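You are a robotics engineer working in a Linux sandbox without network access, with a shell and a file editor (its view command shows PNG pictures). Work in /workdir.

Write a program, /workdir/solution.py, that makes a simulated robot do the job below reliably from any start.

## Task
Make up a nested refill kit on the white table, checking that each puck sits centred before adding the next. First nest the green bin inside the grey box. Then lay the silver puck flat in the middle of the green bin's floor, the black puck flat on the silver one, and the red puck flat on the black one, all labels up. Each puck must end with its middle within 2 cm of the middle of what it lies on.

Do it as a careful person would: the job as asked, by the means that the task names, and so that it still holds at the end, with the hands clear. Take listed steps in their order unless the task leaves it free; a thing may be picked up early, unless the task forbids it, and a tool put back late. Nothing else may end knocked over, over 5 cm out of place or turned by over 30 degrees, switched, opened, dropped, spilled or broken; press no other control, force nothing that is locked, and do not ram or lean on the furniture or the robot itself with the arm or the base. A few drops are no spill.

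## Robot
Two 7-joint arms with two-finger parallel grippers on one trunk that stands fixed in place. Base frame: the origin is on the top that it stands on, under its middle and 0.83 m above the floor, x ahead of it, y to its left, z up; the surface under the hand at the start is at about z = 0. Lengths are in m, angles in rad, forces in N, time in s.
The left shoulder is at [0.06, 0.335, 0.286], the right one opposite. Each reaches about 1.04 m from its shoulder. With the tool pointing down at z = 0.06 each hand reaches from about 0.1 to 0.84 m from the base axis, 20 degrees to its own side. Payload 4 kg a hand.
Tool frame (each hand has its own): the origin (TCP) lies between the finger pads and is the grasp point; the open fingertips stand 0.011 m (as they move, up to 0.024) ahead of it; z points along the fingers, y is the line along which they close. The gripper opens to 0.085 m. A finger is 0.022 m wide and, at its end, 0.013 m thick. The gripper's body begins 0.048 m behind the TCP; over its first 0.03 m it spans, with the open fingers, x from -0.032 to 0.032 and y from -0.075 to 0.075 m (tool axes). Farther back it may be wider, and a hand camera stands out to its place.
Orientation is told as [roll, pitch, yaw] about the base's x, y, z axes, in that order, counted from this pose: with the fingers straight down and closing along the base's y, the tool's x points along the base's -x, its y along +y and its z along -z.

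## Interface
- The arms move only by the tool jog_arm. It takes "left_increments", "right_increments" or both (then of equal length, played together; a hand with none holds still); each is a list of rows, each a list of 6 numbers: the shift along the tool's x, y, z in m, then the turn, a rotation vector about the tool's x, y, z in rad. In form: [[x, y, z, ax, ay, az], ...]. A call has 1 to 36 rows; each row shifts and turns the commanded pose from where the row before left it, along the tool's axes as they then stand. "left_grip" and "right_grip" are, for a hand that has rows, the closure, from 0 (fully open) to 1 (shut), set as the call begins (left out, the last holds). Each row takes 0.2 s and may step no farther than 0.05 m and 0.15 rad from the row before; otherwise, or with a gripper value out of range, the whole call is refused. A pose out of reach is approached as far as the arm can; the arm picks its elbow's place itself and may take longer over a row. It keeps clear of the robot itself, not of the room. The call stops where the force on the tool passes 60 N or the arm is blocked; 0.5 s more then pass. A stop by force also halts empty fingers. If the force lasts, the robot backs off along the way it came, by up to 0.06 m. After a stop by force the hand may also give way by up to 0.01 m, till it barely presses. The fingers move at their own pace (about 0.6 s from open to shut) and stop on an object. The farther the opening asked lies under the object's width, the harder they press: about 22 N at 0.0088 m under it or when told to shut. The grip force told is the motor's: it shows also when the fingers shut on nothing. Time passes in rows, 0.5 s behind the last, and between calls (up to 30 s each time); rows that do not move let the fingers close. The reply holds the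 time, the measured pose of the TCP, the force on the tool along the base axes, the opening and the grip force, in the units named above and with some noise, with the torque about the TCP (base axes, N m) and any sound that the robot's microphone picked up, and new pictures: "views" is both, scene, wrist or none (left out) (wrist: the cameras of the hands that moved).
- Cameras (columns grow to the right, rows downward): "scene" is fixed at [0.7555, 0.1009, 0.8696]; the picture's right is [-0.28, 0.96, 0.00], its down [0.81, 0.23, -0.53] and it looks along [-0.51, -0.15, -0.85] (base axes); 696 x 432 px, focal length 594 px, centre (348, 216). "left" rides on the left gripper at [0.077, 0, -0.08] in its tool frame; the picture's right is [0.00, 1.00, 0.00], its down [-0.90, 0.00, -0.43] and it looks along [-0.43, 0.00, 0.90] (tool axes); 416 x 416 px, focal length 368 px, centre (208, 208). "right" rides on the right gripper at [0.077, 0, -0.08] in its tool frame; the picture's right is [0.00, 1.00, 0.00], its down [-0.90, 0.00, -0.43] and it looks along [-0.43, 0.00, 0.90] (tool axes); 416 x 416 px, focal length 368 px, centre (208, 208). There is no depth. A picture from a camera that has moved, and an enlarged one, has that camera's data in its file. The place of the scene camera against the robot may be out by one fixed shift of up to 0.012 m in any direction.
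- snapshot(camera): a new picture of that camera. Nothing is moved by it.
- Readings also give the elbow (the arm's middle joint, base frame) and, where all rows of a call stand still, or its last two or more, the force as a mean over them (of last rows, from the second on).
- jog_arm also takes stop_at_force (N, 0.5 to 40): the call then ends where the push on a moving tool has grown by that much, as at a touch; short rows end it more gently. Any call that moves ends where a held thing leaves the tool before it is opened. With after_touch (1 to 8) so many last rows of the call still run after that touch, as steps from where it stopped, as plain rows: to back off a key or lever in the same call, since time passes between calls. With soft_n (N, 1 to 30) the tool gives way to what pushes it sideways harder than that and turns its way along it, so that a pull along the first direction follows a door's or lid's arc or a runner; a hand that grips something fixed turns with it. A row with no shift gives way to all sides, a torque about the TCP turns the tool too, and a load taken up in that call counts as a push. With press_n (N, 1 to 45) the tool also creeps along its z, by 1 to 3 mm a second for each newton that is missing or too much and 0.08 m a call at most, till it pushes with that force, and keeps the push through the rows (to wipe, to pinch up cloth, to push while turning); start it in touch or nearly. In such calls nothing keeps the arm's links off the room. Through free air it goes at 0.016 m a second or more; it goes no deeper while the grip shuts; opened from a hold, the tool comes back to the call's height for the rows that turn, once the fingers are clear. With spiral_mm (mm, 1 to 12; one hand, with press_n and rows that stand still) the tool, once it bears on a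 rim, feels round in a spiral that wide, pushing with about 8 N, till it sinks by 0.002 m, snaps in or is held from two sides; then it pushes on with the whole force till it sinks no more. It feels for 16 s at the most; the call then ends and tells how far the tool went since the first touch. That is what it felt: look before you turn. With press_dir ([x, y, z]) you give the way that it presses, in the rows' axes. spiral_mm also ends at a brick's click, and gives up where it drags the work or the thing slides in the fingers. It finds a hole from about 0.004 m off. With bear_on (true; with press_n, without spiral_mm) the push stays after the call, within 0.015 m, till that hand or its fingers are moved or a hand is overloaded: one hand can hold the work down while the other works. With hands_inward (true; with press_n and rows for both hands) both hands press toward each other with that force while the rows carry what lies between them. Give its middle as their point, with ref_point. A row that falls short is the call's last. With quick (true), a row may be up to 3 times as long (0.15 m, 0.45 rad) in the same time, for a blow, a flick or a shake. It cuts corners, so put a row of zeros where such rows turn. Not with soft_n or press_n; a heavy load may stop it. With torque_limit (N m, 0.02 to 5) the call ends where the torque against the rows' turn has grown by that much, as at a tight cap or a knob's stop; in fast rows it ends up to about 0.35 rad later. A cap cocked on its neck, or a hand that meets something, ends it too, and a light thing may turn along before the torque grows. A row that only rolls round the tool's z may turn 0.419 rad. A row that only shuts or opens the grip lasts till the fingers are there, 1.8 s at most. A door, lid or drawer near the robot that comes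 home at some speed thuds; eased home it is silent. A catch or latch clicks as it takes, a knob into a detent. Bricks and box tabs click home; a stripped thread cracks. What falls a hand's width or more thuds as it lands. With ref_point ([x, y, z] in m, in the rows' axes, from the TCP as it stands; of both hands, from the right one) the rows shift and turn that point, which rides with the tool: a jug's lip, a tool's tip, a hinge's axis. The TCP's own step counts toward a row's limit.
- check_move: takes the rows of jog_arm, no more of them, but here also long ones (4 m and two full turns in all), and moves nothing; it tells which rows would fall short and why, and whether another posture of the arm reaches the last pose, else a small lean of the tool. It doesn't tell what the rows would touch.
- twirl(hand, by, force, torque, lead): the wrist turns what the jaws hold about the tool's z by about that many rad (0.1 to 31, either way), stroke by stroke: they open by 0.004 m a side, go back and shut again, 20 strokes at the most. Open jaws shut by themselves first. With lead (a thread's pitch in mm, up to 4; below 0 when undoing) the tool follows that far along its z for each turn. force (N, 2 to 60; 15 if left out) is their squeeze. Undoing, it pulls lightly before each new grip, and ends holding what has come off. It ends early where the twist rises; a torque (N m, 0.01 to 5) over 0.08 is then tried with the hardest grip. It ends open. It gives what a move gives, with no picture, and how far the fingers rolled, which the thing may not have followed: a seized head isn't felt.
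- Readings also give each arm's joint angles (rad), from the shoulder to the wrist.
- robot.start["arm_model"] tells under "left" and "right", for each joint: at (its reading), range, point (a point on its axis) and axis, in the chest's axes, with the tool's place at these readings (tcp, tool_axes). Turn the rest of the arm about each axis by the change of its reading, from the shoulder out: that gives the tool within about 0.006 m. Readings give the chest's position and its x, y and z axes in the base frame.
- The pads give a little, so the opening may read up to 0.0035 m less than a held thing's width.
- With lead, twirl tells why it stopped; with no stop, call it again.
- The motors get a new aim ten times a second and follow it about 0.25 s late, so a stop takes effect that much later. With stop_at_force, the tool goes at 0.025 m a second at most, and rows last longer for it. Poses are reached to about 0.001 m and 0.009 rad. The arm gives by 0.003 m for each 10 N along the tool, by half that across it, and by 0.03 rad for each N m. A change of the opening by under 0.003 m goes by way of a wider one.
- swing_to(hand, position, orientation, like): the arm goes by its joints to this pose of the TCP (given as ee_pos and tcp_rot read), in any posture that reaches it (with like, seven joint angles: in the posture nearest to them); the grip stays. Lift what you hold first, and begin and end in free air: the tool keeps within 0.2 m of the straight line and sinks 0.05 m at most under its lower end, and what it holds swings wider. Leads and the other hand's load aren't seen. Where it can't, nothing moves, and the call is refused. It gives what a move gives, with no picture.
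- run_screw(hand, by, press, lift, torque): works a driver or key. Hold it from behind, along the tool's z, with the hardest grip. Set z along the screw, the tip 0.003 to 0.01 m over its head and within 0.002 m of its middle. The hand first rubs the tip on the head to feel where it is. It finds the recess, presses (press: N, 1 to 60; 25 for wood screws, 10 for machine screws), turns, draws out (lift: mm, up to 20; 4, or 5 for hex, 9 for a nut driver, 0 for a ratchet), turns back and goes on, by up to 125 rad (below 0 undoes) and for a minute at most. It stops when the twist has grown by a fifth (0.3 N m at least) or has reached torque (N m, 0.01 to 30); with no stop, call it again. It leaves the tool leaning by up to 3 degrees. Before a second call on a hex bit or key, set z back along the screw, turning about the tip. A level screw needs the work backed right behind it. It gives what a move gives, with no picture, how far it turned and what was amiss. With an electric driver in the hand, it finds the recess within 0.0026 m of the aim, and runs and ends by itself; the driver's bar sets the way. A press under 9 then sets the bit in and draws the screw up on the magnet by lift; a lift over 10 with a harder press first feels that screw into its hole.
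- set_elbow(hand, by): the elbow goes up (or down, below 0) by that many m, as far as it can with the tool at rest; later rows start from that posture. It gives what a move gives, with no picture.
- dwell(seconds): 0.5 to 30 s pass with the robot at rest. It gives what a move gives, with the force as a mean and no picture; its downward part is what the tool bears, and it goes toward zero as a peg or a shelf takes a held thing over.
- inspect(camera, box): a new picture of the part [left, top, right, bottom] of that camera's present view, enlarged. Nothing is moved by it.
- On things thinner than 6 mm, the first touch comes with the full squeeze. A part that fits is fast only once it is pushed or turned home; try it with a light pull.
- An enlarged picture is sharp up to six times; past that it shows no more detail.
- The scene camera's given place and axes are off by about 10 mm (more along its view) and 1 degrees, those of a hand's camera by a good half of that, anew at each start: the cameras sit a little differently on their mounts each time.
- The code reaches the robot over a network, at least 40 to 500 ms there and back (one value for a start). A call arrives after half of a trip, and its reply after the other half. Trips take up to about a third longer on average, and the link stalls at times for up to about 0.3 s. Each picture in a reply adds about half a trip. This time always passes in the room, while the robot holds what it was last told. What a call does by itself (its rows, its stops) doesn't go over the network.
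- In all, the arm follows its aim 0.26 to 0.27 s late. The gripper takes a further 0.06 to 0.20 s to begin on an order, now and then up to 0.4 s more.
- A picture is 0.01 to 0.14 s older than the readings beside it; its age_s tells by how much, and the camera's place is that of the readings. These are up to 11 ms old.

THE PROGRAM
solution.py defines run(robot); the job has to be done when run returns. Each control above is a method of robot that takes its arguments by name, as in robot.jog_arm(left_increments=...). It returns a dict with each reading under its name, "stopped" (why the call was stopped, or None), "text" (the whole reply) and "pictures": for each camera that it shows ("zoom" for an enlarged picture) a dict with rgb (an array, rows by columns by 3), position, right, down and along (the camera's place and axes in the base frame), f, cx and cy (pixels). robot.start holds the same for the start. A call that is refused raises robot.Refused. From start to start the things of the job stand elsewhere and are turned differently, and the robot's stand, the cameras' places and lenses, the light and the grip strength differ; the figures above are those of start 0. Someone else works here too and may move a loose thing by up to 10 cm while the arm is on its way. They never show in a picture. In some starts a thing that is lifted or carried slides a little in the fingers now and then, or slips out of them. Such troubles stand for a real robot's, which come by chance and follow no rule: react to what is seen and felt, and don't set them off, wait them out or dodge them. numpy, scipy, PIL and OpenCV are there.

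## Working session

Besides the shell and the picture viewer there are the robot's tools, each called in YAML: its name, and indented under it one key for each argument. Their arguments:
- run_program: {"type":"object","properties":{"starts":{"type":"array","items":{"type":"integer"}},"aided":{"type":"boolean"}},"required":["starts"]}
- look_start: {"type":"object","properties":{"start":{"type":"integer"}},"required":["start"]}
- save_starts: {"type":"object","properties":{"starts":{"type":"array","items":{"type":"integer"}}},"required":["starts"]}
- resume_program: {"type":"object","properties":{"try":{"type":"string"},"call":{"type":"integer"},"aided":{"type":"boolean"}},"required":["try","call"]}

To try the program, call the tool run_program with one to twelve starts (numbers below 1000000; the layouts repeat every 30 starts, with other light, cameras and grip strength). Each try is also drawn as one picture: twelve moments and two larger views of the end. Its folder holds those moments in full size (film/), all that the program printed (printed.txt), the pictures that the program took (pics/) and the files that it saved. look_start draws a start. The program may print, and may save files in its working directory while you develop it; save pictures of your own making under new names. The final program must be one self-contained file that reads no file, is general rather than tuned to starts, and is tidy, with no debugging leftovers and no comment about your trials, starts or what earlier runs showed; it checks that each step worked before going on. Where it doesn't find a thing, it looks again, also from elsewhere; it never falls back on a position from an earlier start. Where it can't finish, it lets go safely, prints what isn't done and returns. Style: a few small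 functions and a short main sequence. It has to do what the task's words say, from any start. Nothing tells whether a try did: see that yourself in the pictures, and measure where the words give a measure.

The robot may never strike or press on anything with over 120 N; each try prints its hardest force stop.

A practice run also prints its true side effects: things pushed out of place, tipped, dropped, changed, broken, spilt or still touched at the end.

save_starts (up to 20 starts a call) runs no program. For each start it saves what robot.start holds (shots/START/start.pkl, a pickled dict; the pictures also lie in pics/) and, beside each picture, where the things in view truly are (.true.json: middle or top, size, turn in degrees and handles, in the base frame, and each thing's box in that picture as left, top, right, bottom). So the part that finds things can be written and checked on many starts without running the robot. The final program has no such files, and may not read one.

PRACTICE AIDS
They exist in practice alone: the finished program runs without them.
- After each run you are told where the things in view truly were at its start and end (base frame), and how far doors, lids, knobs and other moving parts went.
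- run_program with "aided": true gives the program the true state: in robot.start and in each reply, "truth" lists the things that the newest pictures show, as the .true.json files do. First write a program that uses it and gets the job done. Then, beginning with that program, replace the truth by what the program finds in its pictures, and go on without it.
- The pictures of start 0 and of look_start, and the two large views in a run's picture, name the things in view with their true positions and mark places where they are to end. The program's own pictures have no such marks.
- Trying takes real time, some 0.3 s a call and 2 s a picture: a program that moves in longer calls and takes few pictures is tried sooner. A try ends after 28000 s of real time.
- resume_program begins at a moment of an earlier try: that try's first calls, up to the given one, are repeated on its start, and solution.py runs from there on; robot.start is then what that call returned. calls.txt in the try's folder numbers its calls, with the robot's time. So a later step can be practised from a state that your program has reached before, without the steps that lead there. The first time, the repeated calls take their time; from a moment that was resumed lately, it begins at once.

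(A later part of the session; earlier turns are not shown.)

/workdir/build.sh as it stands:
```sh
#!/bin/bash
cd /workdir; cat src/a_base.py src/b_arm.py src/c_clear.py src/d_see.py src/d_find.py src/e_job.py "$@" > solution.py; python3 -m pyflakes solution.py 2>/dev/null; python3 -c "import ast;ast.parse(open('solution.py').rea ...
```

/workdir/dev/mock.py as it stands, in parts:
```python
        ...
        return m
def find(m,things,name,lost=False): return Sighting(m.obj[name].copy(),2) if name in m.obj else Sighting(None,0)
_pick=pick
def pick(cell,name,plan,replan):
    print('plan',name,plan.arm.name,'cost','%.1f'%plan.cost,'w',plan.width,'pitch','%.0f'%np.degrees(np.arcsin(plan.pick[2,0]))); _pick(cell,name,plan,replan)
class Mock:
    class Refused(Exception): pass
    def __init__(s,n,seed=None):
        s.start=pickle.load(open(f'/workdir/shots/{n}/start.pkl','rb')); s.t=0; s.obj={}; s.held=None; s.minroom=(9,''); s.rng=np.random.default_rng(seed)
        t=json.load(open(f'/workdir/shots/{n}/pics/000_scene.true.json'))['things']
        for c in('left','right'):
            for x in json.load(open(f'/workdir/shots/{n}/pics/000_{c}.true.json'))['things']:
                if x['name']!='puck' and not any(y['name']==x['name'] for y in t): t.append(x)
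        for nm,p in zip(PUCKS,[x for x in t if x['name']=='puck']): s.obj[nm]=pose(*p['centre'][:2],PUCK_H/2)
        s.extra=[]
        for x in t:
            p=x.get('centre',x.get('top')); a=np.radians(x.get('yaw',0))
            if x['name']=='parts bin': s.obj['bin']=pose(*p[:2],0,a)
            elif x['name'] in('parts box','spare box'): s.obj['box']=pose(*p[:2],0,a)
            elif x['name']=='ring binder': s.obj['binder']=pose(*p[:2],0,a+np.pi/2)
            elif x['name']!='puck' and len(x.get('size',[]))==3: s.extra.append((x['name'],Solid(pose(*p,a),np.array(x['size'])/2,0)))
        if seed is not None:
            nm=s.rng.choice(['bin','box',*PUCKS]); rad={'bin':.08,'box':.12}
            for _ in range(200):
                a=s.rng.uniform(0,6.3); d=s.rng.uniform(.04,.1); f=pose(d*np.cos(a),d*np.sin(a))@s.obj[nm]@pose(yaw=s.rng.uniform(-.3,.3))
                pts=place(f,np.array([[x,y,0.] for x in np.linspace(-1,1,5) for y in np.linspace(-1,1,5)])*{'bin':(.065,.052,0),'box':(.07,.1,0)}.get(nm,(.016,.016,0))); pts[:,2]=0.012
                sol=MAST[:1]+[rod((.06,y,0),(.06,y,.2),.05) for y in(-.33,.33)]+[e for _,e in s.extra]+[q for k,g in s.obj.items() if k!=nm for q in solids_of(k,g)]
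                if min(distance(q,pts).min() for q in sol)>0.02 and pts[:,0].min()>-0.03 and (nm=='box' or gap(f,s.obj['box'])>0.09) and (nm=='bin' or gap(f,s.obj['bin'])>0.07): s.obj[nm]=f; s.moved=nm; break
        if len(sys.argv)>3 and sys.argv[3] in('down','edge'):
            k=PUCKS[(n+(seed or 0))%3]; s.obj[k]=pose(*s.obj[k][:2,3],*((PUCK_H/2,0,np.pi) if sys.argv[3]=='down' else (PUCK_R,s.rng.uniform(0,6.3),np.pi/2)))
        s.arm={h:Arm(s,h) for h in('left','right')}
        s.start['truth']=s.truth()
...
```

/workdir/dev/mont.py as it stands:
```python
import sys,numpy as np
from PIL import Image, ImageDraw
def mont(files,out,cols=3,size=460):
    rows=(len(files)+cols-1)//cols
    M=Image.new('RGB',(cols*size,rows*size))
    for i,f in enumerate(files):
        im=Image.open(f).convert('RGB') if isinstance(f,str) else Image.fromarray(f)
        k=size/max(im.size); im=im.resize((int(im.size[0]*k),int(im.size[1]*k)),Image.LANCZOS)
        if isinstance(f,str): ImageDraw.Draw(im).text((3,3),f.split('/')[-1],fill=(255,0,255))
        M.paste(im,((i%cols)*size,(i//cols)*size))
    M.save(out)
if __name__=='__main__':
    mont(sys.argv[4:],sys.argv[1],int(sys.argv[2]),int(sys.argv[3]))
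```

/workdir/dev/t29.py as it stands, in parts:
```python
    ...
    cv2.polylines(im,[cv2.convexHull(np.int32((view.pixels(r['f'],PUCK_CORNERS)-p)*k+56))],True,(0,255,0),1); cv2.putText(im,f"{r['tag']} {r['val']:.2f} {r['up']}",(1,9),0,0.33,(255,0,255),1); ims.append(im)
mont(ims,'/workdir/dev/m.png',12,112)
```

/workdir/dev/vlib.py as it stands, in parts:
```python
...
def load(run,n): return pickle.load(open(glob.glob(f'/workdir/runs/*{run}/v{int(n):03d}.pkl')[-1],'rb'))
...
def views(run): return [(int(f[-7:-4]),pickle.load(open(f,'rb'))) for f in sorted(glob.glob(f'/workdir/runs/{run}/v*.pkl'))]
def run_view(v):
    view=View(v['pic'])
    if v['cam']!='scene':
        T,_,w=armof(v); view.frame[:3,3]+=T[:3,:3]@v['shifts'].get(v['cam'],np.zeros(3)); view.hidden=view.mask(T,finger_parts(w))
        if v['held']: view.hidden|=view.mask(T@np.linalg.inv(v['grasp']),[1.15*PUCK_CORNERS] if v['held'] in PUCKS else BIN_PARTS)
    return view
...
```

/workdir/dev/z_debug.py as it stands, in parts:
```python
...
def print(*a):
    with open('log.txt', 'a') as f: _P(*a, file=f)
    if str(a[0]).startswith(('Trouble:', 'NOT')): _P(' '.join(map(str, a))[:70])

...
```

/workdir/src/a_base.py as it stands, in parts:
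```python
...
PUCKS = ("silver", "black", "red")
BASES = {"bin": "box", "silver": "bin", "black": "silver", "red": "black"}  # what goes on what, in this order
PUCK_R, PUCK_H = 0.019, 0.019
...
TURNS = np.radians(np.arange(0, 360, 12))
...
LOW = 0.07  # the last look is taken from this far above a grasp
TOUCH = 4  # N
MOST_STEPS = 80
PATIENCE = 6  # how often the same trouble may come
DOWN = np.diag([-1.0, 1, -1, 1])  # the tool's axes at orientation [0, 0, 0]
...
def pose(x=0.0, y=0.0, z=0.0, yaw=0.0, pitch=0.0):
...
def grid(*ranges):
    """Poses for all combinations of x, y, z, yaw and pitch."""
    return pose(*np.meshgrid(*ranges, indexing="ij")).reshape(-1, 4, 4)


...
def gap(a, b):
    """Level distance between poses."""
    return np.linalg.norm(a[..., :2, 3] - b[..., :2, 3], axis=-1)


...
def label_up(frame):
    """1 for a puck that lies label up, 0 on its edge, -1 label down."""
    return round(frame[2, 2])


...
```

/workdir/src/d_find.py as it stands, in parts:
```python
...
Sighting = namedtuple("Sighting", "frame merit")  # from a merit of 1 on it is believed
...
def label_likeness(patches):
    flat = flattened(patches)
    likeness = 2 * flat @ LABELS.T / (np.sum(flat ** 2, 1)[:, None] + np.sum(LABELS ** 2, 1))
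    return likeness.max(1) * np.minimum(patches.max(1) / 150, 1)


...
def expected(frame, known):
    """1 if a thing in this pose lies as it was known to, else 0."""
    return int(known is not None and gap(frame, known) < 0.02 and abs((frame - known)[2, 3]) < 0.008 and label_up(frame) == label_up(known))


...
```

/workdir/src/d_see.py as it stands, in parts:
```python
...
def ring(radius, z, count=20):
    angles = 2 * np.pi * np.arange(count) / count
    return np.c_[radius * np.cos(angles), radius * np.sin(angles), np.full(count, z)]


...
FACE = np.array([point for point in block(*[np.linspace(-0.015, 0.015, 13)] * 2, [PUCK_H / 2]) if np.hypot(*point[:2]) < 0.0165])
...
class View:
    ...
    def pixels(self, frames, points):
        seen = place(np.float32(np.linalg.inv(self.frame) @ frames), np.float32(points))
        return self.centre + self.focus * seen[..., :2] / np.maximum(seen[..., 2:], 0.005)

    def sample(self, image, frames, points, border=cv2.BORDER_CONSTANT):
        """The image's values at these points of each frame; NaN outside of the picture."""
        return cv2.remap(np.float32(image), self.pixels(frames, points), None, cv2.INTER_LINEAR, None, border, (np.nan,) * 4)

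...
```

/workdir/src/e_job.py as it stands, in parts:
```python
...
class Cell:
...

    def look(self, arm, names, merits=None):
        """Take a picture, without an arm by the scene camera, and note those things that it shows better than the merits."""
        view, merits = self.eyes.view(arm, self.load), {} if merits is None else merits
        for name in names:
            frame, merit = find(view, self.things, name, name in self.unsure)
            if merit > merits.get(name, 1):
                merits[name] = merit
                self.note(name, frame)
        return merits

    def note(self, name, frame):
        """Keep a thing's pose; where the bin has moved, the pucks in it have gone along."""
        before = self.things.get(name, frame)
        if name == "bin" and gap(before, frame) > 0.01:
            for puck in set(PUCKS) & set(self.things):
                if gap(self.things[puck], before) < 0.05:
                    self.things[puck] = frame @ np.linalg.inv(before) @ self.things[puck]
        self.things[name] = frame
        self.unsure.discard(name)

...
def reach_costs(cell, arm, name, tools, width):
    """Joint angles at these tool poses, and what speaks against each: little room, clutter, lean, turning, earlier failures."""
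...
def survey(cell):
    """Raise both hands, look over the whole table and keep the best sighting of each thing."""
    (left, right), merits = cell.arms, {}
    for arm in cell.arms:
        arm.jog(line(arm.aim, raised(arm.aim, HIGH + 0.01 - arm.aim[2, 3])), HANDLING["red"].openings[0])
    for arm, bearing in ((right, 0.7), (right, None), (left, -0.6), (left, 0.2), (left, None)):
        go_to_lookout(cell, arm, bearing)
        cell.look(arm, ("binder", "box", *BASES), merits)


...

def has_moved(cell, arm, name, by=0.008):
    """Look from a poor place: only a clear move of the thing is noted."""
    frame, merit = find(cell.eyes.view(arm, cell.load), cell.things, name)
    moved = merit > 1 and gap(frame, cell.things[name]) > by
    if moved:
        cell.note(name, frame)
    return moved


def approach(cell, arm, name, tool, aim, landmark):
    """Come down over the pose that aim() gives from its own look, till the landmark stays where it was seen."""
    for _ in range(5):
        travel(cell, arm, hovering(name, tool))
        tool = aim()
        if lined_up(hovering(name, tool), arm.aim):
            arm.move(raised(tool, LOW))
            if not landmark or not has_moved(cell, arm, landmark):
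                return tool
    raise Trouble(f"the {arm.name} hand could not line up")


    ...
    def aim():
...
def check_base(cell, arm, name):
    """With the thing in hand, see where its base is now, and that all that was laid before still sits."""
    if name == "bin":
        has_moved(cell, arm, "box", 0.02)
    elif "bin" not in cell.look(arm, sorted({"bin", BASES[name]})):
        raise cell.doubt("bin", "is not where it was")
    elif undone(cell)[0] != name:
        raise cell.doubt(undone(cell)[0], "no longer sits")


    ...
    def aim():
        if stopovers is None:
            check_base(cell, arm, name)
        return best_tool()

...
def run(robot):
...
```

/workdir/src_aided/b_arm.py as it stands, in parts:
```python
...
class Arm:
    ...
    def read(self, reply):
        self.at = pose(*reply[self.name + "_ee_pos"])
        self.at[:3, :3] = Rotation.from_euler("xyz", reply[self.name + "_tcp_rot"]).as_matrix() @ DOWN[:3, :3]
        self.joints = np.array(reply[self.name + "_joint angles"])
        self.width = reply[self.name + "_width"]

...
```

run_program:
  starts: [132,133,134,135,136,137,138,139,140,141,142,143]
  aided: true

```text
start 132: the program ran to its end; ended at 216 s after 88 calls; force stops 0; side effects: none; picture: runs/013_start132/film.png
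truly, at the start (base frame, m): parts bin middle [0.217, 0.437, 0.036], turned -115.0 degrees; spare box top [0.266, 0.032, 0.004], turned -8.0 degrees; puck middle [0.348, -0.202, 0.01], turned 119.0 degrees; puck middle [0.104, -0.065, 0.01], turned -42.0 degrees; puck middle [0.215, -0.394, 0.01], turned 115.0 degrees; ring binder middle [0.5, 0.4, 0.159], turned -90.0 degrees; clipboard middle [0.56, 0.142, 0.009], turned 0.0 degrees; parts box middle [0.266, 0.032, 0.03], turned -8.0 degrees; cross screwdriver middle [0.46, -0.208, 0.015], turned -84.0 degrees
truly, at the end (base frame, m): parts bin middle [0.269, 0.029, 0.04], turned -99.0 degrees; spare box top [0.266, 0.032, 0.004], turned -9.0 degrees; puck middle [0.27, 0.038, 0.017], turned 174.0 degrees; first green parts bin top [0.269, 0.03, 0.007], turned -99.0 degrees; puck middle [0.271, 0.04, 0.036], turned -34.0 degrees; puck middle [0.27, 0.039, 0.054], turned 120.0 degrees; ring binder middle [0.5, 0.4, 0.159], turned -90.0 degrees
truly, parts that move: spray bottle trigger turns from 0 (shut) to 20 (open) degrees: -0 at the start, -0 to -0 on the way, -0 at the end

start 133: the program ran to its end; ended at 237 s after 93 calls; force stops 0; side effects: none; picture: runs/013_start133/film.png
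truly, at the start (base frame, m): parts bin middle [0.218, 0.331, 0.036], turned 30.0 degrees; spare box top [0.327, -0.001, 0.004], turned -158.0 degrees; puck middle [0.294, -0.18, 0.01], turned 118.0 degrees; puck middle [0.109, -0.089, 0.01], turned 96.0 degrees; puck middle [0.209, -0.202, 0.01], turned -157.0 degrees; ring binder middle [0.55, 0.5, 0.159], turned -90.0 degrees; clipboard middle [0.61, 0.142, 0.009], turned 0.0 degrees; parts box middle [0.327, -0.001, 0.03], turned -158.0 degrees; cross screwdriver middle [0.51, -0.208, 0.015], turned -84.0 degrees
truly, at the end (base frame, m): parts bin middle [0.327, 0.003, 0.04], turned 110.0 degrees; spare box top [0.327, -0.001, 0.004], turned -158.0 degrees; puck middle [0.332, -0.007, 0.017], turned 96.0 degrees; first green parts bin top [0.328, 0.002, 0.007], turned 110.0 degrees; puck middle [0.333, -0.006, 0.036], turned 50.0 degrees; puck middle [0.332, -0.006, 0.054], turned -101.0 degrees; spray bottle trigger middle [0.47, -0.583, 0.225], turned to -0.0 degrees (shut 0.0, open 20.0)
truly, parts that move: spray bottle trigger turns from 0 (shut) to 20 (open) degrees: -0 at the start, -0 to -0 on the way, -0 at the end

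start 134: the program ran to its end; ended at 299 s after 107 calls; force stops 0; side effects: none; picture: runs/013_start134/film.png
truly, at the start (base frame, m): parts bin middle [0.244, 0.406, 0.036], turned -164.0 degrees; spare box top [0.376, 0.19, 0.004], turned 50.0 degrees; puck middle [0.421, 0.01, 0.01], turned -58.0 degrees; first green parts bin top [0.245, 0.406, 0.003], turned -164.0 degrees; puck middle [0.088, 0.074, 0.01], turned 54.0 degrees; puck middle [0.301, -0.121, 0.01], turned 11.0 degrees; ring binder middle [0.55, 0.5, 0.159], turned -90.0 degrees; parts box middle [0.376, 0.19, 0.03], turned 50.0 degrees; cross screwdriver middle [0.51, -0.098, 0.015], turned -84.0 degrees
truly, at the end (base frame, m): parts bin middle [0.368, 0.195, 0.04], turned 141.0 degrees; spare box top [0.376, 0.19, 0.004], turned 50.0 degrees; puck middle [0.375, 0.188, 0.017], turned -53.0 degrees; first green parts bin top [0.369, 0.194, 0.007], turned 141.0 degrees; puck middle [0.384, 0.195, 0.035], turned -75.0 degrees; puck middle [0.382, 0.195, 0.054], turned 13.0 degrees; spray bottle trigger middle [0.47, -0.583, 0.225], turned to -0.0 degrees (shut 0.0, open 20.0)
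truly, parts that move: spray bottle trigger turns from 0 (shut) to 20 (open) degrees: -0 at the start, -0 to -0 on the way, -0 at the end
Trouble: stopped in row 1 (left hand): the held thing left the tool; t
Trouble: the silver cannot be taken as planned

start 135: the program ran to its end; ended at 245 s after 105 calls; force stops 0; side effects: none; picture: runs/013_start135/film.png
truly, at the start (base frame, m): parts bin middle [0.328, 0.325, 0.036], turned -26.0 degrees; puck middle [0.408, -0.089, 0.01], turned 136.0 degrees; puck middle [0.261, -0.129, 0.01], turned 47.0 degrees; puck middle [0.291, -0.363, 0.01], turned -123.0 degrees; ring binder middle [0.55, 0.5, 0.159], turned -90.0 degrees; clipboard middle [0.66, 0.2, 0.009], turned 0.0 degrees; cross screwdriver middle [0.56, -0.15, 0.015], turned -84.0 degrees; parts box middle [0.167, 0.098, 0.03], turned 177.0 degrees
truly, at the end (base frame, m): parts bin middle [0.169, 0.092, 0.04], turned -92.0 degrees; spare box top [0.167, 0.098, 0.004], turned 177.0 degrees; puck middle [0.171, 0.1, 0.017], turned 151.0 degrees; first green parts bin top [0.169, 0.092, 0.007], turned -92.0 degrees; puck middle [0.167, 0.1, 0.054], turned -108.0 degrees; spray bottle trigger middle [0.47, -0.583, 0.225], turned to -0.0 degrees (shut 0.0, open 20.0)
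truly, parts that move: spray bottle trigger turns from 0 (shut) to 20 (open) degrees: -0 at the start, -0 to -0 on the way, -0 at the end
Trouble: stopped in row 10 (right hand): the held thing left the tool;

start 136: the program ran to its end; ended at 217 s after 87 calls; force stops 0; side effects: none; picture: runs/013_start136/film.png
truly, at the start (base frame, m): parts bin middle [0.313, 0.241, 0.036], turned -30.0 degrees; puck middle [0.417, -0.094, 0.01], turned 129.0 degrees; first green parts bin top [0.313, 0.241, 0.003], turned -30.0 degrees; puck middle [0.139, -0.001, 0.01], turned 178.0 degrees; puck middle [0.176, -0.28, 0.01], turned -82.0 degrees; ring binder middle [0.55, 0.4, 0.159], turned -90.0 degrees; cross screwdriver middle [0.51, -0.172, 0.015], turned -84.0 degrees; parts box middle [0.141, 0.146, 0.03], turned 0.0 degrees
truly, at the end (base frame, m): parts bin middle [0.145, 0.141, 0.04], turned -91.0 degrees; spare box top [0.141, 0.146, 0.004], turned 0.0 degrees; puck middle [0.146, 0.151, 0.017], turned -159.0 degrees; first green parts bin top [0.145, 0.142, 0.007], turned -91.0 degrees; puck middle [0.144, 0.149, 0.036], turned -117.0 degrees; puck middle [0.145, 0.145, 0.054], turned 126.0 degrees

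start 137: the program ran to its end; ended at 237 s after 102 calls; force stops 0; side effects: none; picture: runs/013_start137/film.png
truly, at the start (base frame, m): parts bin middle [0.249, 0.352, 0.036], turned -76.0 degrees; spare box top [0.249, -0.103, 0.004], turned 166.0 degrees; puck middle [0.382, -0.011, 0.01], turned -16.0 degrees; first green parts bin top [0.249, 0.352, 0.003], turned -76.0 degrees; puck middle [0.109, -0.038, 0.01], turned 179.0 degrees; puck middle [0.246, -0.367, 0.01], turned 118.0 degrees; cross screwdriver middle [0.46, -0.084, 0.015], turned -84.0 degrees; parts box middle [0.249, -0.103, 0.03], turned 166.0 degrees; hex key set middle [0.5, -0.4, 0.014], turned -100.0 degrees; ring binder middle [0.5, 0.5, 0.159], turned -90.0 degrees; clipboard middle [0.56, 0.266, 0.009], turned 0.0 degrees; spray bottle trigger middle [0.42, -0.583, 0.225], turned to -0.0 degrees (shut 0.0, open 20.0)
truly, at the end (base frame, m): parts bin middle [0.248, -0.098, 0.04], turned 76.0 degrees; spare box top [0.249, -0.103, 0.004], turned 166.0 degrees; puck middle [0.249, -0.108, 0.017], turned -19.0 degrees; first green parts bin top [0.248, -0.098, 0.007], turned 76.0 degrees; puck middle [0.25, -0.109, 0.036], turned 148.0 degrees; spray bottle trigger middle [0.42, -0.583, 0.225], turned to -0.0 degrees (shut 0.0, open 20.0); ring binder middle [0.5, 0.5, 0.159], turned -90.0 degrees
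truly, parts that move: spray bottle trigger turns from 0 (shut) to 20 (open) degrees: -0 at the start, -0 to -0 on the way, -0 at the end
Trouble: the silver is not in the fingers

start 138: the program ran to its end; ended at 226 s after 88 calls; force stops 0; side effects: none; picture: runs/013_start138/film.png
truly, at the start (base frame, m): parts bin middle [0.28, 0.433, 0.036], turned -35.0 degrees; spare box top [0.322, 0.088, 0.004], turned -76.0 degrees; puck middle [0.4, -0.084, 0.01], turned 27.0 degrees; first green parts bin top [0.279, 0.434, 0.003], turned -35.0 degrees; puck middle [0.107, 0.003, 0.01], turned 125.0 degrees; puck middle [0.358, -0.394, 0.01], turned 60.0 degrees; ring binder middle [0.55, 0.4, 0.159], turned -90.0 degrees; parts box middle [0.322, 0.088, 0.03], turned -76.0 degrees; cross screwdriver middle [0.51, -0.19, 0.015], turned -84.0 degrees
truly, at the end (base frame, m): parts bin middle [0.324, 0.088, 0.04], turned 13.0 degrees; spare box top [0.322, 0.088, 0.004], turned -76.0 degrees; first green parts bin top [0.323, 0.088, 0.007], turned 13.0 degrees

start 139: the program ran to its end; ended at 213 s after 88 calls; force stops 0; side effects: none; picture: runs/013_start139/film.png
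truly, at the start (base frame, m): parts bin middle [0.246, 0.39, 0.036], turned 115.0 degrees; spare box top [0.283, 0.096, 0.004], turned -131.0 degrees; puck middle [0.325, -0.258, 0.01], turned 81.0 degrees; first green parts bin top [0.246, 0.389, 0.003], turned 115.0 degrees; puck middle [0.205, -0.065, 0.01], turned 111.0 degrees; puck middle [0.297, -0.324, 0.01], turned -76.0 degrees; ring binder middle [0.55, 0.45, 0.159], turned -90.0 degrees; cross screwdriver middle [0.51, -0.122, 0.015], turned -84.0 degrees; parts box middle [0.283, 0.096, 0.03], turned -131.0 degrees; clipboard middle [0.61, 0.228, 0.009], turned 0.0 degrees
truly, at the end (base frame, m): parts bin middle [0.291, 0.093, 0.04], turned -40.0 degrees; spare box top [0.283, 0.096, 0.004], turned -131.0 degrees; puck middle [0.283, 0.1, 0.017], turned 76.0 degrees; first green parts bin top [0.29, 0.093, 0.007], turned -40.0 degrees; puck middle [0.283, 0.1, 0.036], turned 119.0 degrees; puck middle [0.281, 0.101, 0.054], turned -14.0 degrees; spray bottle trigger middle [0.47, -0.633, 0.225], turned to -0.0 degrees (shut 0.0, open 20.0)
truly, parts that move: spray bottle trigger turns from 0 (shut) to 20 (open) degrees: -0 at the start, -0 to -0 on the way, -0 at the end

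start 140: the program ran to its end; ended at 380 s after 167 calls; force stops 0; side effects: none; picture: runs/013_start140/film.png
truly, at the start (base frame, m): parts bin middle [0.193, 0.276, 0.036], turned 75.0 degrees; spare box top [0.382, 0.07, 0.004], turned -93.0 degrees; puck middle [0.351, -0.126, 0.01], turned 112.0 degrees; first green parts bin top [0.192, 0.275, 0.003], turned 75.0 degrees; puck middle [0.182, -0.164, 0.01], turned -86.0 degrees; puck middle [0.289, -0.474, 0.01], turned -146.0 degrees; cross screwdriver middle [0.51, -0.205, 0.015], turned -84.0 degrees; ring binder middle [0.55, 0.4, 0.159], turned -90.0 degrees; parts box middle [0.382, 0.07, 0.03], turned -93.0 degrees; clipboard middle [0.61, 0.145, 0.009], turned 0.0 degrees; hex key set middle [0.55, -0.5, 0.014], turned -100.0 degrees
truly, at the end (base frame, m): parts bin middle [0.38, 0.076, 0.04], turned -5.0 degrees; spare box top [0.382, 0.07, 0.004], turned -93.0 degrees; puck middle [0.369, 0.079, 0.017], turned 123.0 degrees; first green parts bin top [0.379, 0.076, 0.007], turned -5.0 degrees; puck middle [0.368, 0.081, 0.036], turned -36.0 degrees; puck middle [0.365, 0.077, 0.054], turned -157.0 degrees
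truly, parts that move: spray bottle trigger turns from 0 (shut) to 20 (open) degrees: -0 at the start, -0 to -0 on the way, -0 at the end
Trouble: stopped in row 7 (left hand): the held thing left the tool; t
Trouble: stopped in row 12 (left hand): the held thing left the tool; 
Trouble: stopped in row 13 (right hand): the held thing left the tool;

start 141: the program ran to its end; ended at 230 s after 93 calls; force stops 0; side effects: none; picture: runs/013_start141/film.png
truly, at the start (base frame, m): parts bin middle [0.288, 0.27, 0.036], turned 170.0 degrees; spare box top [0.174, -0.002, 0.004], turned -92.0 degrees; puck middle [0.438, -0.092, 0.01], turned 35.0 degrees; first green parts bin top [0.288, 0.27, 0.003], turned 170.0 degrees; puck middle [0.343, 0.075, 0.01], turned 95.0 degrees; puck middle [0.37, -0.2, 0.01], turned 42.0 degrees; cross screwdriver middle [0.553, -0.2, 0.015], turned -84.0 degrees; ring binder middle [0.55, 0.45, 0.159], turned -90.0 degrees; parts box middle [0.174, -0.002, 0.03], turned -92.0 degrees; hex key set middle [0.55, -0.45, 0.014], turned -100.0 degrees
truly, at the end (base frame, m): parts bin middle [0.171, 0.0, 0.04], turned -2.0 degrees; puck middle [0.164, -0.002, 0.036], turned 177.0 degrees; puck middle [0.162, -0.002, 0.054], turned 40.0 degrees; spray bottle trigger middle [0.47, -0.633, 0.225], turned to -0.0 degrees (shut 0.0, open 20.0)
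truly, parts that move: spray bottle trigger turns from 0 (shut) to 20 (open) degrees: -0 at the start, -0 to -0 on the way, -0 at the end

start 142: the program ran to its end; ended at 232 s after 99 calls; force stops 0; side effects: none; picture: runs/013_start142/film.png
truly, at the start (base frame, m): parts bin middle [0.277, 0.306, 0.036], turned 26.0 degrees; spare box top [0.293, 0.012, 0.004], turned -79.0 degrees; puck middle [0.419, -0.169, 0.01], turned -146.0 degrees; first green parts bin top [0.277, 0.305, 0.003], turned 26.0 degrees; puck middle [0.175, -0.112, 0.01], turned -12.0 degrees; puck middle [0.338, -0.208, 0.01], turned -31.0 degrees; ring binder middle [0.55, 0.45, 0.159], turned -90.0 degrees; cross screwdriver middle [0.559, -0.2, 0.015], turned -84.0 degrees; parts box middle [0.293, 0.012, 0.03], turned -79.0 degrees; clipboard middle [0.659, 0.15, 0.009], turned 0.0 degrees
truly, at the end (base frame, m): parts bin middle [0.292, 0.012, 0.04], turned 10.0 degrees; spare box top [0.293, 0.012, 0.004], turned -79.0 degrees; puck middle [0.284, 0.008, 0.017], turned -101.0 degrees; first green parts bin top [0.292, 0.012, 0.007], turned 10.0 degrees; puck middle [0.284, 0.008, 0.036], turned 23.0 degrees; puck middle [0.283, 0.007, 0.054], turned -21.0 degrees; spray bottle trigger middle [0.47, -0.633, 0.225], turned to -0.0 degrees (shut 0.0, open 20.0)
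truly, parts that move: spray bottle trigger turns from 0 (shut) to 20 (open) degrees: -0 at the start, -0 to -0 on the way, -0 at the end
Trouble: the bin is not in the fingers

start 143: the program ran to its end; ended at 205 s after 86 calls; force stops 0; side effects: none; picture: runs/013_start143/film.png
truly, at the start (base frame, m): parts bin middle [0.301, 0.335, 0.036], turned 0.0 degrees; spare box top [0.169, 0.065, 0.004], turned -153.0 degrees; puck middle [0.403, -0.207, 0.01], turned -147.0 degrees; first green parts bin top [0.3, 0.335, 0.003], turned 0.0 degrees; puck middle [0.294, -0.393, 0.01], turned -134.0 degrees; puck middle [0.385, -0.416, 0.01], turned 52.0 degrees; ring binder middle [0.55, 0.4, 0.159], turned -90.0 degrees; clipboard middle [0.61, 0.155, 0.009], turned 0.0 degrees; parts box middle [0.169, 0.065, 0.03], turned -153.0 degrees; cross screwdriver middle [0.51, -0.195, 0.015], turned -84.0 degrees
truly, at the end (base frame, m): parts bin middle [0.169, 0.07, 0.04], turned 117.0 degrees; spare box top [0.169, 0.065, 0.004], turned -153.0 degrees; puck middle [0.17, 0.061, 0.017], turned -114.0 degrees; first green parts bin top [0.169, 0.069, 0.007], turned 117.0 degrees; puck middle [0.171, 0.061, 0.036], turned -126.0 degrees; puck middle [0.168, 0.062, 0.054], turned 49.0 degrees
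truly, parts that move: spray bottle trigger turns from 0 (shut) to 20 (open) degrees: -0 at the start, -0 to -0 on the way, -0 at the end
```

```bash
cd /workdir && cut -c1-250 dev/mock_c.txt dev/mock_d.txt | grep -E "FAIL|CRASH|\['|\(-"; wc -l dev/mock_?.txt; grep -E "BAD|MISS|GHOST|Trouble|NOT" runs/013_*/log.txt | grep -v "binder.*GHOST" | cut -c10-150
```

```text
 0 None  FAIL T=112 cpu=17 (0.019, 'clipboard right jog t=88') bin:r/0.7/p0 silver:r/2.7/p50 ['Trouble: the silver lies where no hand can take it']
10 None  ok T=258 cpu=33 (-0.022, 'mast right jog t=164') bin:r/0.7/p0 silver:r/2.3/p0 black:r/3.5/p50 black:r/0.4/p-12 black:r/3.2/p50 black:r/2.9/p-8 red:r/1.3/p-8 
18 None  FAIL T=142 cpu=113 (-0.003, 'mast left jog t=113') bin:r/1.5/p24 silver:l/2.8/p50 ['Trouble: the silver lies where no hand can take it']
20 None  FAIL T=185 cpu=125 (-0.009, 'mast left jog t=147') bin:r/1.2/p16 silver:r/2.5/p0 black:l/3.3/p-8 red:l/2.8/p50 ['Trouble: the red lies where no hand can take it']
24 None  FAIL T=122 cpu=37 (0.025, 'cross screwdriver left jog t=78') bin:l/1.1/p-8 silver:l/2.9/p50 ['Trouble: the silver lies where no hand can take it']
 5 None  ok T=206 cpu=20 (-0.045, 'mast left jog t=144') bin:l/1.7/p-16 silver:l/2.4/p0 black:l/3.1/p-8 red:l/4.0/p50 red:l/1.4/p-8 
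 9 None  ok T=246 cpu=21 (-0.045, 'mast left jog t=109') bin:r/0.8/p8 silver:r/0.2/p-0 silver:l/3.2/p50 silver:l/2.4/p0 black:l/3.1/p-8 red:r/2.7/p-24 
11 None  FAIL T=162 cpu=19 (0.016, 'cross screwdriver left jog t=73') bin:l/0.6/p0 silver:l/2.9/p8 black:l/4.7/p-32 ['Trouble: the red lies where no hand can take it']
17 None  FAIL T=154 cpu=23 (0.002, 'mast left jog t=109') bin:r/0.9/p0 silver:l/2.6/p0 black:l/3.9/p8 ['Trouble: the red lies where no hand can take it']
   30 dev/mock_a.txt
   60 dev/mock_b.txt
   15 dev/mock_c.txt
   15 dev/mock_d.txt
  120 total
start132/log.txt:  v2 z0.51 silver m1.0 at [ 0.43 -0.11  0.01] up1 err [82. 92.  0.] tilt 0 BAD
start134/log.txt:Trouble: stopped in row 1 (left hand): the held thing left the tool; the commanded pose is now the measured one
start134/log.txt:Trouble: the silver cannot be taken as planned
start135/log.txt:Trouble: stopped in row 10 (right hand): the held thing left the tool; the commanded pose is now the measured one
start137/log.txt:Trouble: the silver is not in the fingers
start140/log.txt:Trouble: stopped in row 7 (left hand): the held thing left the tool; the commanded pose is now the measured one
start140/log.txt:Trouble: stopped in row 12 (left hand): the held thing left the tool; the commanded pose is now the measured one
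start140/log.txt:Trouble: stopped in row 13 (right hand): the held thing left the tool; the commanded pose is now the measured one
start141/log.txt:  v5 z0.33 bin m1.0 at [0.287 0.272 0.   ] up1 err [-1.  2.  0.] tilt 0 MISS
start142/log.txt:  v8 z0.17 bin m0.1 at [0.344 0.235 0.   ] up1 err [-1.  1.  0.] tilt 0 MISS
start142/log.txt:Trouble: the bin is not in the fingers
start142/log.txt:  v9 z0.36 box m0.7 at [0.288 0.014 0.   ] up1 err [-5.  2.  0.] tilt None MISS
start143/log.txt:  v5 z0.33 bin m1.0 at [0.303 0.337 0.   ] up1 err [2. 2. 0.] tilt 0 MISS
```

```bash
cd /workdir && for s in 134; do echo == $s; grep -vE "z0.5[0-9] (binder|box|bin) " runs/013_start$s/log.txt | cut -c1-120 | tail -n +9; done; tail -n 7 runs/013_start138/log.txt; grep -A12 "plan bin" runs/013_start142/log.txt | head -14 | cut -c1-110
```

```text
== 134
  v7 z0.22 bin m4.2 at [0.246 0.409 0.   ] up1 err [2. 3. 0.] tilt 0
  v8 z0.15 bin m2.6 at [0.246 0.408 0.   ] up1 err [2. 2. 0.] tilt 0
  v9 z0.27 box m1.1 at [0.376 0.191 0.   ] up1 err [-0.  1.  0.] tilt None
release bin [ -2.   1. -11.] 0.0028
  v10 z0.27 bin m3.9 at [0.374 0.192 0.004] up1 err [ 4. -0.  0.] tilt 0
  v11 z0.32 box m2.5 at [0.379 0.192 0.   ] up1 err [3. 2. 0.] tilt None
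  v11 z0.32 bin m3.7 at [0.375 0.194 0.004] up1 err [5. 2. 0.] tilt 0
plan silver left cost 5.2 w 0.066 pitch 0 to [0.382 0.188 0.033] t=110.9 call 34
  v12 z0.22 silver m2.0 at [0.424 0.009 0.01 ] up1 err [ 3. -1.  0.] tilt 0
  v13 z0.17 silver m2.1 at [0.423 0.009 0.01 ] up1 err [ 2. -1.  0.] tilt 0
Trouble: stopped in row 1 (left hand): the held thing left the tool; the commanded pose is now the measured one
  v14 z0.32 silver m1.0 at [ 0.388 -0.025  0.01 ] up-1 err [ 5. -0.  0.] tilt 0
plan silver left cost 2.8 w 0.066 pitch 50 to [ 0.434 -0.08   0.034] t=144.8 call 50
  v15 z0.25 silver m1.1 at [ 0.383 -0.023  0.01 ] up1 err [-0.  2.  0.] tilt 0
Trouble: the silver cannot be taken as planned
plan silver left cost 5.2 w 0.066 pitch 0 to [0.382 0.188 0.033] t=157.4 call 54
  v16 z0.22 silver m1.7 at [ 0.384 -0.022  0.01 ] up1 err [1. 3. 0.] tilt 0
  v17 z0.17 silver m1.3 at [ 0.384 -0.023  0.01 ] up1 err [1. 2. 0.] tilt 0
  v18 z0.22 bin m3.1 at [0.369 0.194 0.004] up1 err [-1.  2.  0.] tilt 0
  v19 z0.17 bin m2.4 at [0.367 0.19  0.004] up1 err [-3. -2.  0.] tilt 0
release silver [2. 1. 1.] 0.0378
  v20 z0.22 silver m2.3 at [0.375 0.191 0.016] up1 err [0. 3. 0.] tilt 0
plan black right cost 7.4 w 0.066 pitch 16 to [0.375 0.187 0.054] t=209.5 call 72
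  v21 z0.25 black m2.7 at [0.089 0.074 0.01 ] up1 err [ 1. -0.  0.] tilt 0
  v22 z0.19 black m2.7 at [0.088 0.074 0.01 ] up1 err [ 0. -0.  0.] tilt 0
  v23 z0.24 bin m2.5 at [0.367 0.196 0.004] up1 err [-1.  1.  0.] tilt 0
  v23 z0.24 silver m1.2 at [0.381 0.191 0.017] up1 err [6. 3. 0.] tilt 0
  v24 z0.22 bin m2.5 at [0.366 0.195 0.004] up1 err [-2. -0.  0.] tilt 0
release black [2. 1. 0.] 0.0376
  v25 z0.24 black m2.7 at [0.383 0.197 0.036] up1 err [-1.  2.  0.] tilt 0
plan red right cost 1.5 w 0.066 pitch -8 to [0.384 0.198 0.072] t=248.4 call 88
  v26 z0.22 red m2.8 at [ 0.301 -0.12   0.01 ] up1 err [-0.  1.  0.] tilt 0
  v27 z0.17 red m2.7 at [ 0.301 -0.12   0.01 ] up1 err [0. 1. 0.] tilt 0
  v28 z0.22 bin m2.7 at [0.367 0.196 0.004] up1 err [-1.  1.  0.] tilt 0
  v28 z0.22 black m2.7 at [0.383 0.196 0.036] up1 err [-1.  1.  0.] tilt 0
  v29 z0.21 bin m2.8 at [0.368 0.196 0.004] up1 err [-0.  1.  0.] tilt 0
release red [-3.  0. -1.] 0.0372
  v30 z0.22 red m2.7 at [0.382 0.196 0.055] up1 err [0. 1. 0.] tilt 0
The bin sits on the box, 12 mm off its middle.
The silver sits on the bin, 14 mm off its middle.
The black sits on the silver, 6 mm off its middle.
The red sits on the black, 1 mm off its middle.
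T 298.7
release red [ 1. -4.  0.] 0.0376
  v27 z0.22 red m2.6 at [0.311 0.087 0.055] up1 err [1. 1. 0.] tilt 0
The bin sits on the box, 5 mm off its middle.
The silver sits on the bin, 15 mm off its middle.
The black sits on the silver, 5 mm off its middle.
The red sits on the black, 4 mm off its middle.
T 226.3
plan bin right cost 0.9 w 0.04 pitch 16 to [0.346 0.022 0.076] t=47.4 call 15
  v6 z0.31 bin m4.0 at [0.276 0.307 0.   ] up1 err [-1.  1.  0.] tilt 0
  v7 z0.24 bin m3.5 at [0.275 0.308 0.   ] up1 err [-2.  2.  0.] tilt 0
  v8 z0.17 bin m0.1 at [0.344 0.235 0.   ] up1 err [-1.  1.  0.] tilt 0 MISS
Trouble: the bin is not in the fingers
  v9 z0.36 box m0.7 at [0.288 0.014 0.   ] up1 err [-5.  2.  0.] tilt None MISS
  v9 z0.36 bin m1.4 at [0.343 0.234 0.   ] up1 err [-2.  0.  0.] tilt 0
plan bin right cost 0.6 w 0.04 pitch 8 to [0.346 0.023 0.076] t=74.2 call 29
  v10 z0.30 bin m4.3 at [0.344 0.235 0.   ] up1 err [-1.  1.  0.] tilt 0
  v11 z0.23 bin m3.7 at [0.343 0.235 0.   ] up1 err [-2.  1.  0.] tilt 0
  v12 z0.16 bin m2.1 at [0.344 0.236 0.   ] up1 err [-1.  2.  0.] tilt 0
  v13 z0.30 box m1.6 at [0.292 0.009 0.   ] up1 err [-1. -3.  0.] tilt None
release bin [-1. -0. -1.] 0.0125
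  v14 z0.30 bin m4.0 at [0.287 0.011 0.004] up1 err [-2. -0.  0.] tilt 0
```

```bash
cd /workdir && cat > dev/t31.py <<'EOF'
import sys; sys.argv=['x','[0]','[None]',sys.argv[2],sys.argv[1]]
n=int(sys.argv[4])
src=open('/workdir/dev/mock.py').read().split("if __name__")[0]; exec(src)
np.set_printoptions(precision=3,suppress=True,linewidth=200)
_bp=best_plan
def best_plan(cell,name,grasps,goals,arms):
    r=_bp(cell,name,grasps,goals,arms)
    f=cell.things[name]
    if label_up(f)<1:
        picks=(f@pose(yaw=TURNS if label_up(f) else [0]))[:,None]@grasps
        print('  bp',name,f[:3,3],'axis',f[:3,2],'goals',len(goals),[(a.name,round(reach_costs(cell,a,name,picks,.066)[1].min(),1),round(reach_costs(cell,a,name,goals[:,None]@grasps,.045)[1].min(),1) if len(goals) else None) for a in arms],'->',r and r.put[:3,3])
    return r
_ck=Mock.check
def check(s,a,what):
    b=s.minroom[0]; _ck(s,a,what)
    if s.minroom[0]<min(b,-0.005): print('   HIT',s.minroom,a.joints,a.aim[:3,3],a.aim[:3,2],[f.name for f in traceback.extract_stack()][-7:-2])
Mock.check=check
PATIENCE=1
run(Mock(n))
EOF
export OMP_NUM_THREADS=1 OPENBLAS_NUM_THREADS=1; for a in "0 down" "20 down" "5 edge" "9 edge" "11 edge" "17 edge"; do echo == $a; python3 dev/t31.py $a | grep -vE "^The|^NOT|plan bin" | cut -c1-230; done
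```

```text
== 0 down
  bp silver [ 0.543 -0.114  0.009] axis [ 0.  0. -1.] goals 24 [('left', np.float64(1.5), np.float64(1.1)), ('right', np.float64(1.6), np.float64(1.0))] -> [ 0.555 -0.014  0.034]
plan silver right cost 2.7 w 0.066 pitch 50
  bp silver [ 0.543 -0.114  0.009] axis [ 0.  0. -1.] goals 24 [('right', np.float64(1.4), np.float64(1.0))] -> [ 0.555 -0.014  0.034]
  bp silver [ 0.56  -0.03   0.019] axis [ 0.309 -0.951 -0.   ] goals 120 [('left', np.float64(inf), np.float64(1.1)), ('right', np.float64(inf), np.float64(0.9))] -> None
  bp silver [ 0.56  -0.03   0.019] axis [ 0.309 -0.951 -0.   ] goals 24 [('left', np.float64(inf), np.float64(0.1)), ('right', np.float64(inf), np.float64(0.1))] -> None
Trouble: the silver lies where no hand can take it
== 20 down
plan silver right cost 2.5 w 0.066 pitch 0
plan black left cost 3.3 w 0.066 pitch -8
  bp red [ 0.289 -0.474  0.009] axis [ 0.  0. -1.] goals 32 [('left', np.float64(1.5), np.float64(1.2)), ('right', np.float64(inf), np.float64(1.1))] -> [ 0.243 -0.19   0.034]
plan red left cost 2.8 w 0.066 pitch 50
  bp red [ 0.289 -0.474  0.009] axis [ 0.  0. -1.] goals 32 [('left', np.float64(1.4), np.float64(1.2))] -> [ 0.243 -0.19   0.034]
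   HIT (-0.007, 'mast left jog t=147') [1.893 0.88  0.751 1.521 0.018 0.674 0.86 ] [ 0.283 -0.234  0.125] [ 0.557 -0.105 -0.824] ['transfer', 'set_down', 'approach', 'travel', 'jog']
   HIT (-0.008, 'mast left jog t=147') [1.907 0.87  0.739 1.529 0.069 0.7   0.933] [ 0.278 -0.226  0.128] [ 0.57  -0.084 -0.817] ['transfer', 'set_down', 'approach', 'travel', 'jog']
   HIT (-0.009, 'mast left jog t=147') [1.92  0.86  0.726 1.536 0.119 0.725 1.007] [ 0.272 -0.219  0.132] [ 0.583 -0.066 -0.81 ] ['transfer', 'set_down', 'approach', 'travel', 'jog']
  bp red [ 0.26  -0.19   0.019] axis [ 1.  0. -0.] goals 120 [('left', np.float64(inf), np.float64(0.9)), ('right', np.float64(inf), np.float64(1.1))] -> None
  bp red [ 0.26  -0.19   0.019] axis [ 1.  0. -0.] goals 26 [('left', np.float64(inf), np.float64(0.1)), ('right', np.float64(inf), np.float64(0.1))] -> None
Trouble: the red lies where no hand can take it
== 5 edge
plan silver left cost 2.4 w 0.066 pitch 0
plan black left cost 3.1 w 0.066 pitch -8
  bp red [ 0.204 -0.233  0.019] axis [0.938 0.347 0.   ] goals 120 [('left', np.float64(1.6), np.float64(1.0)), ('right', np.float64(inf), np.float64(1.1))] -> [ 0.39  -0.163  0.028]
plan red left cost 2.8 w 0.066 pitch 50
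  bp red [ 0.204 -0.233  0.019] axis [0.938 0.347 0.   ] goals 120 [('left', np.float64(1.4), np.float64(1.2))] -> [ 0.268 -0.19   0.028]
plan red left cost 1.4 w 0.066 pitch -8
== 9 edge
  bp silver [ 0.428 -0.155  0.019] axis [ 0.165 -0.986  0.   ] goals 120 [('left', np.float64(inf), np.float64(1.1)), ('right', np.float64(inf), np.float64(1.0))] -> None
  bp silver [ 0.428 -0.155  0.019] axis [ 0.165 -0.986  0.   ] goals 37 [('left', np.float64(0.2), np.float64(0.2)), ('right', np.float64(0.1), np.float64(0.1))] -> [ 0.4   -0.07   0.036]
plan silver right cost 0.2 w 0.066 pitch -0
  bp silver [ 0.428 -0.155  0.019] axis [ 0.165 -0.986  0.   ] goals 37 [('right', np.float64(0.0), np.float64(0.0))] -> [ 0.4   -0.07   0.036]
  bp silver [ 0.4   -0.07   0.019] axis [ 0.309 -0.951 -0.   ] goals 120 [('left', np.float64(inf), np.float64(1.1)), ('right', np.float64(2.2), np.float64(1.0))] -> [ 0.306 -0.2    0.028]
plan silver right cost 3.4 w 0.066 pitch 50
  bp silver [ 0.4   -0.07   0.019] axis [ 0.309 -0.951 -0.   ] goals 120 [('right', np.float64(2.0), np.float64(1.1))] -> [ 0.396 -0.139  0.028]
plan silver right cost 2.6 w 0.066 pitch -8
plan black right cost 3.2 w 0.066 pitch -16
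plan red right cost 2.4 w 0.066 pitch -24
== 11 edge
plan silver left cost 2.9 w 0.066 pitch 8
plan black left cost 4.7 w 0.066 pitch -32
  bp red [0.043 0.224 0.019] axis [-0.591 -0.806  0.   ] goals 120 [('left', np.float64(inf), np.float64(1.0)), ('right', np.float64(inf), np.float64(1.1))] -> None
  bp red [0.043 0.224 0.019] axis [-0.591 -0.806  0.   ] goals 25 [('left', np.float64(inf), np.float64(0.2)), ('right', np.float64(inf), np.float64(0.1))] -> None
Trouble: the red lies where no hand can take it
== 17 edge
plan silver left cost 2.6 w 0.066 pitch 0
plan black left cost 3.9 w 0.066 pitch 8
  bp red [ 0.246 -0.367  0.019] axis [ 0.498 -0.867  0.   ] goals 120 [('left', np.float64(inf), np.float64(1.1)), ('right', np.float64(inf), np.float64(1.1))] -> None
  bp red [ 0.246 -0.367  0.019] axis [ 0.498 -0.867  0.   ] goals 29 [('left', np.float64(inf), np.float64(0.0)), ('right', np.float64(0.8), np.float64(0.1))] -> [ 0.537 -0.027  0.038]
plan red right cost 1.2 w 0.066 pitch -16
  bp red [ 0.246 -0.367  0.019] axis [ 0.498 -0.867  0.   ] goals 29 [('right', np.float64(0.7), np.float64(0.1))] -> [0.404 0.09  0.038]
  bp red [0.4   0.09  0.019] axis [-0.104 -0.995  0.   ] goals 120 [('left', np.float64(2.2), np.float64(1.1)), ('right', np.float64(inf), np.float64(1.0))] -> [0.366 0.28  0.028]
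plan red left cost 3.6 w 0.066 pitch 50
  bp red [0.4   0.09  0.019] axis [-0.104 -0.995  0.   ] goals 120 [('left', np.float64(1.8), np.float64(1.1))] -> [0.546 0.    0.028]
plan red left cost 1.3 w 0.066 pitch -8
```

```bash
cd /workdir && python3 - <<'EOF'
p='dev/mock.py'; s=open(p).read()
s=s.replace("def find(m,things,name,lost=False): return Sighting(m.obj[name].copy(),2) if name in m.obj else Sighting(None,0)",
"""def find(m,things,name,lost=False):
    if name not in m.obj: return Sighting(None,0)
    f=m.obj[name].copy()
    if name in PUCKS and not label_up(f): f=pose(*f[:3,3],np.arctan2(f[1,2],f[0,2]),np.pi/2)
    return Sighting(f,2)""")
s=s.replace("s.rng=np.random.default_rng(seed)","s.rng=np.random.default_rng([n,seed or 0])")
open(p,'w').write(s)

p='src/e_job.py'; s=open(p).read()
old=s[s.index('    def look(self, arm, names, merits=None):'):s.index('    def note(self, name, frame):')]
new='''    def look(self, arm, names, least_move=0.0, merits=None):
        """Take a picture (without an arm, by the scene camera) and note those things that it shows better than the merits."""
        view, merits = self.eyes.view(arm, self.load), {} if merits is None else merits
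        for name in names:
            frame, merit = find(view, self.things, name, name in self.unsure)
            if merit > merits.get(name, 1):
                merits[name], known = merit, self.things.get(name)
                if not expected(frame, known) or gap(frame, known) >= least_move:
                    self.note(name, frame)
        return merits

'''
s=s.replace(old,new)
s=s.replace('''cell.look(arm, ("binder", "box", *BASES), merits)''','''cell.look(arm, ("binder", "box", *BASES), merits=merits)''')
old=s[s.index('def has_moved(cell, arm, name, by=0.008):'):s.index('def approach(')]
new='''def has_moved(cell, arm, name, by=CLEAR_MOVE):
    """Look from a poor place: only a clear move of the thing is noted."""
    before = cell.things[name]
    cell.look(arm, [name], by)
    return cell.things[name] is not before


'''
s=s.replace(old,new)
s=s.replace('''cell.look(arm, sorted({"bin", BASES[name]})):''','''cell.look(arm, sorted({"bin", BASES[name]}), 0 if name == "silver" else CLEAR_MOVE):''')
open(p,'w').write(s)
p='src/a_base.py'; s=open(p).read()
s=s.replace('TOUCH = 4  # N\n','TOUCH = 4  # N\nCLEAR_MOVE = 0.008  # more than a sighting from a poor place is off\n')
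open(p,'w').write(s)
EOF
grep -n "sorted({" src/e_job.py
```

```text
299:    elif "bin" not in cell.look(arm, sorted({"bin", BASES[name]}), 0 if name == "silver" else CLEAR_MOVE):
```

```bash
cd /workdir && cat > dev/t32.py <<'EOF'
exec(open('/workdir/dev/vlib.py').read())
from collections import defaultdict
R=defaultdict(list)
for run in [d.split('/')[-1] for d in sorted(glob.glob('/workdir/runs/01[0-9]_*'))]:
    for n,v in views(run):
        if v['cam']=='scene' or n<1: continue
        view=None
        for name in PUCKS:
            t=v['out'].get(name); tilt=v['out'].get(name+'_tilt')
            if t is None or name==v['held'] or tilt not in (0,180) or (tilt==0 and name!='silver'): continue
            if view is None: view=run_view(v)
            px=view.pixels(t[None],ring(0.02,0.01))[0]
            if px.min()<0 or px.max()>415 or view.hidden[np.int32(px[:,1]),np.int32(px[:,0])].any(): continue
            if name=='silver' and tilt==0 and ('black' in v['known'] and gap(v['known']['black'],t)<0.02 or t[2,3]>0.012): continue
            F=t@grid(np.linspace(-.006,.006,9),np.linspace(-.006,.006,9),0,0,0)
            L=label_likeness(view.sample(view.paper,F,FACE,cv2.BORDER_REPLICATE))
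            R[name,tilt,view.frame[2,3]>0.4].append((round(float(L.max()),2),run[4:],n))
for k in sorted(R):
    r=sorted(R[k]); print(k,len(r),r[:8] if k[1]==0 else r[-8:])
EOF
export OMP_NUM_THREADS=1 OPENBLAS_NUM_THREADS=1; python3 dev/t32.py
```

```text
('black', 180, np.False_) 3 [(0.44, 'start140', 25), (0.45, 'start140', 24), (0.57, 'start140', 23)]
('red', 180, np.False_) 6 [(0.5, 'start90', 37), (0.51, 'start120', 37), (0.54, 'start90', 36), (0.63, 'start120', 35), (0.72, 'start90', 32), (0.73, 'start90', 33)]
('silver', 0, np.False_) 113 [(0.74, 'start134', 17), (0.75, 'start66', 17), (0.76, 'start134', 14), (0.77, 'start120', 17), (0.77, 'start65', 13), (0.78, 'start142', 16), (0.78, 'start62', 16), (0.79, 'start122', 12)]
('silver', 0, np.True_) 19 [(0.57, 'start65', 2), (0.61, 'start93', 2), (0.69, 'start135', 2), (0.78, 'start123', 2), (0.79, 'start71', 3), (0.8, 'start124', 13), (0.82, 'start121', 1), (0.82, 'start131', 3)]
('silver', 180, np.False_) 13 [(0.58, 'start90', 45), (0.63, 'start90', 15), (0.66, 'start93', 23), (0.68, 'start90', 42), (0.72, 'start93', 24), (0.73, 'start90', 36), (0.73, 'start90', 43), (0.76, 'start90', 37)]
('silver', 180, np.True_) 4 [(0.51, 'start93', 16), (0.52, 'start93', 21), (0.52, 'start93', 29), (0.53, 'start93', 15)]
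```

```bash
cd /workdir && cat > dev/crops.py <<'EOF'
exec(open('/workdir/dev/vlib.py').read())
out=[]
for a in sys.argv[1:]:
    run,n,name=a.split(':'); v=load('start'+run,int(n)); view=run_view(v); t=v['out'][name]
    P=np.stack(np.meshgrid(np.linspace(-.03,.03,180),np.linspace(-.03,.03,180),PUCK_H/2),-1)[:,:,0]
    im=np.uint8(np.clip(np.nan_to_num(view.sample(v['pic']['rgb'],pose(*t[:3,3])[None],P)),0,255)).copy()
    cv2.putText(im,f"{run}:{n} {name} {v['out'][name+'_tilt']}",(2,12),0,0.42,(255,0,255),1); out.append(im)
while len(out)%6: out.append(0*out[0])
cv2.imwrite('/workdir/dev/m.png',np.vstack([np.hstack(out[i:i+6]) for i in range(0,len(out),6)])[...,::-1])
EOF
python3 dev/crops.py 134:14:silver 134:15:silver 134:17:silver 134:23:silver 66:17:silver 120:17:silver 65:13:silver 142:16:silver 65:2:silver 93:2:silver 135:2:silver 123:2:silver 90:45:silver 90:15:silver 93:23:silver 90:37:silver 90:33:red 140:23:black
```

```text
(no output)
```

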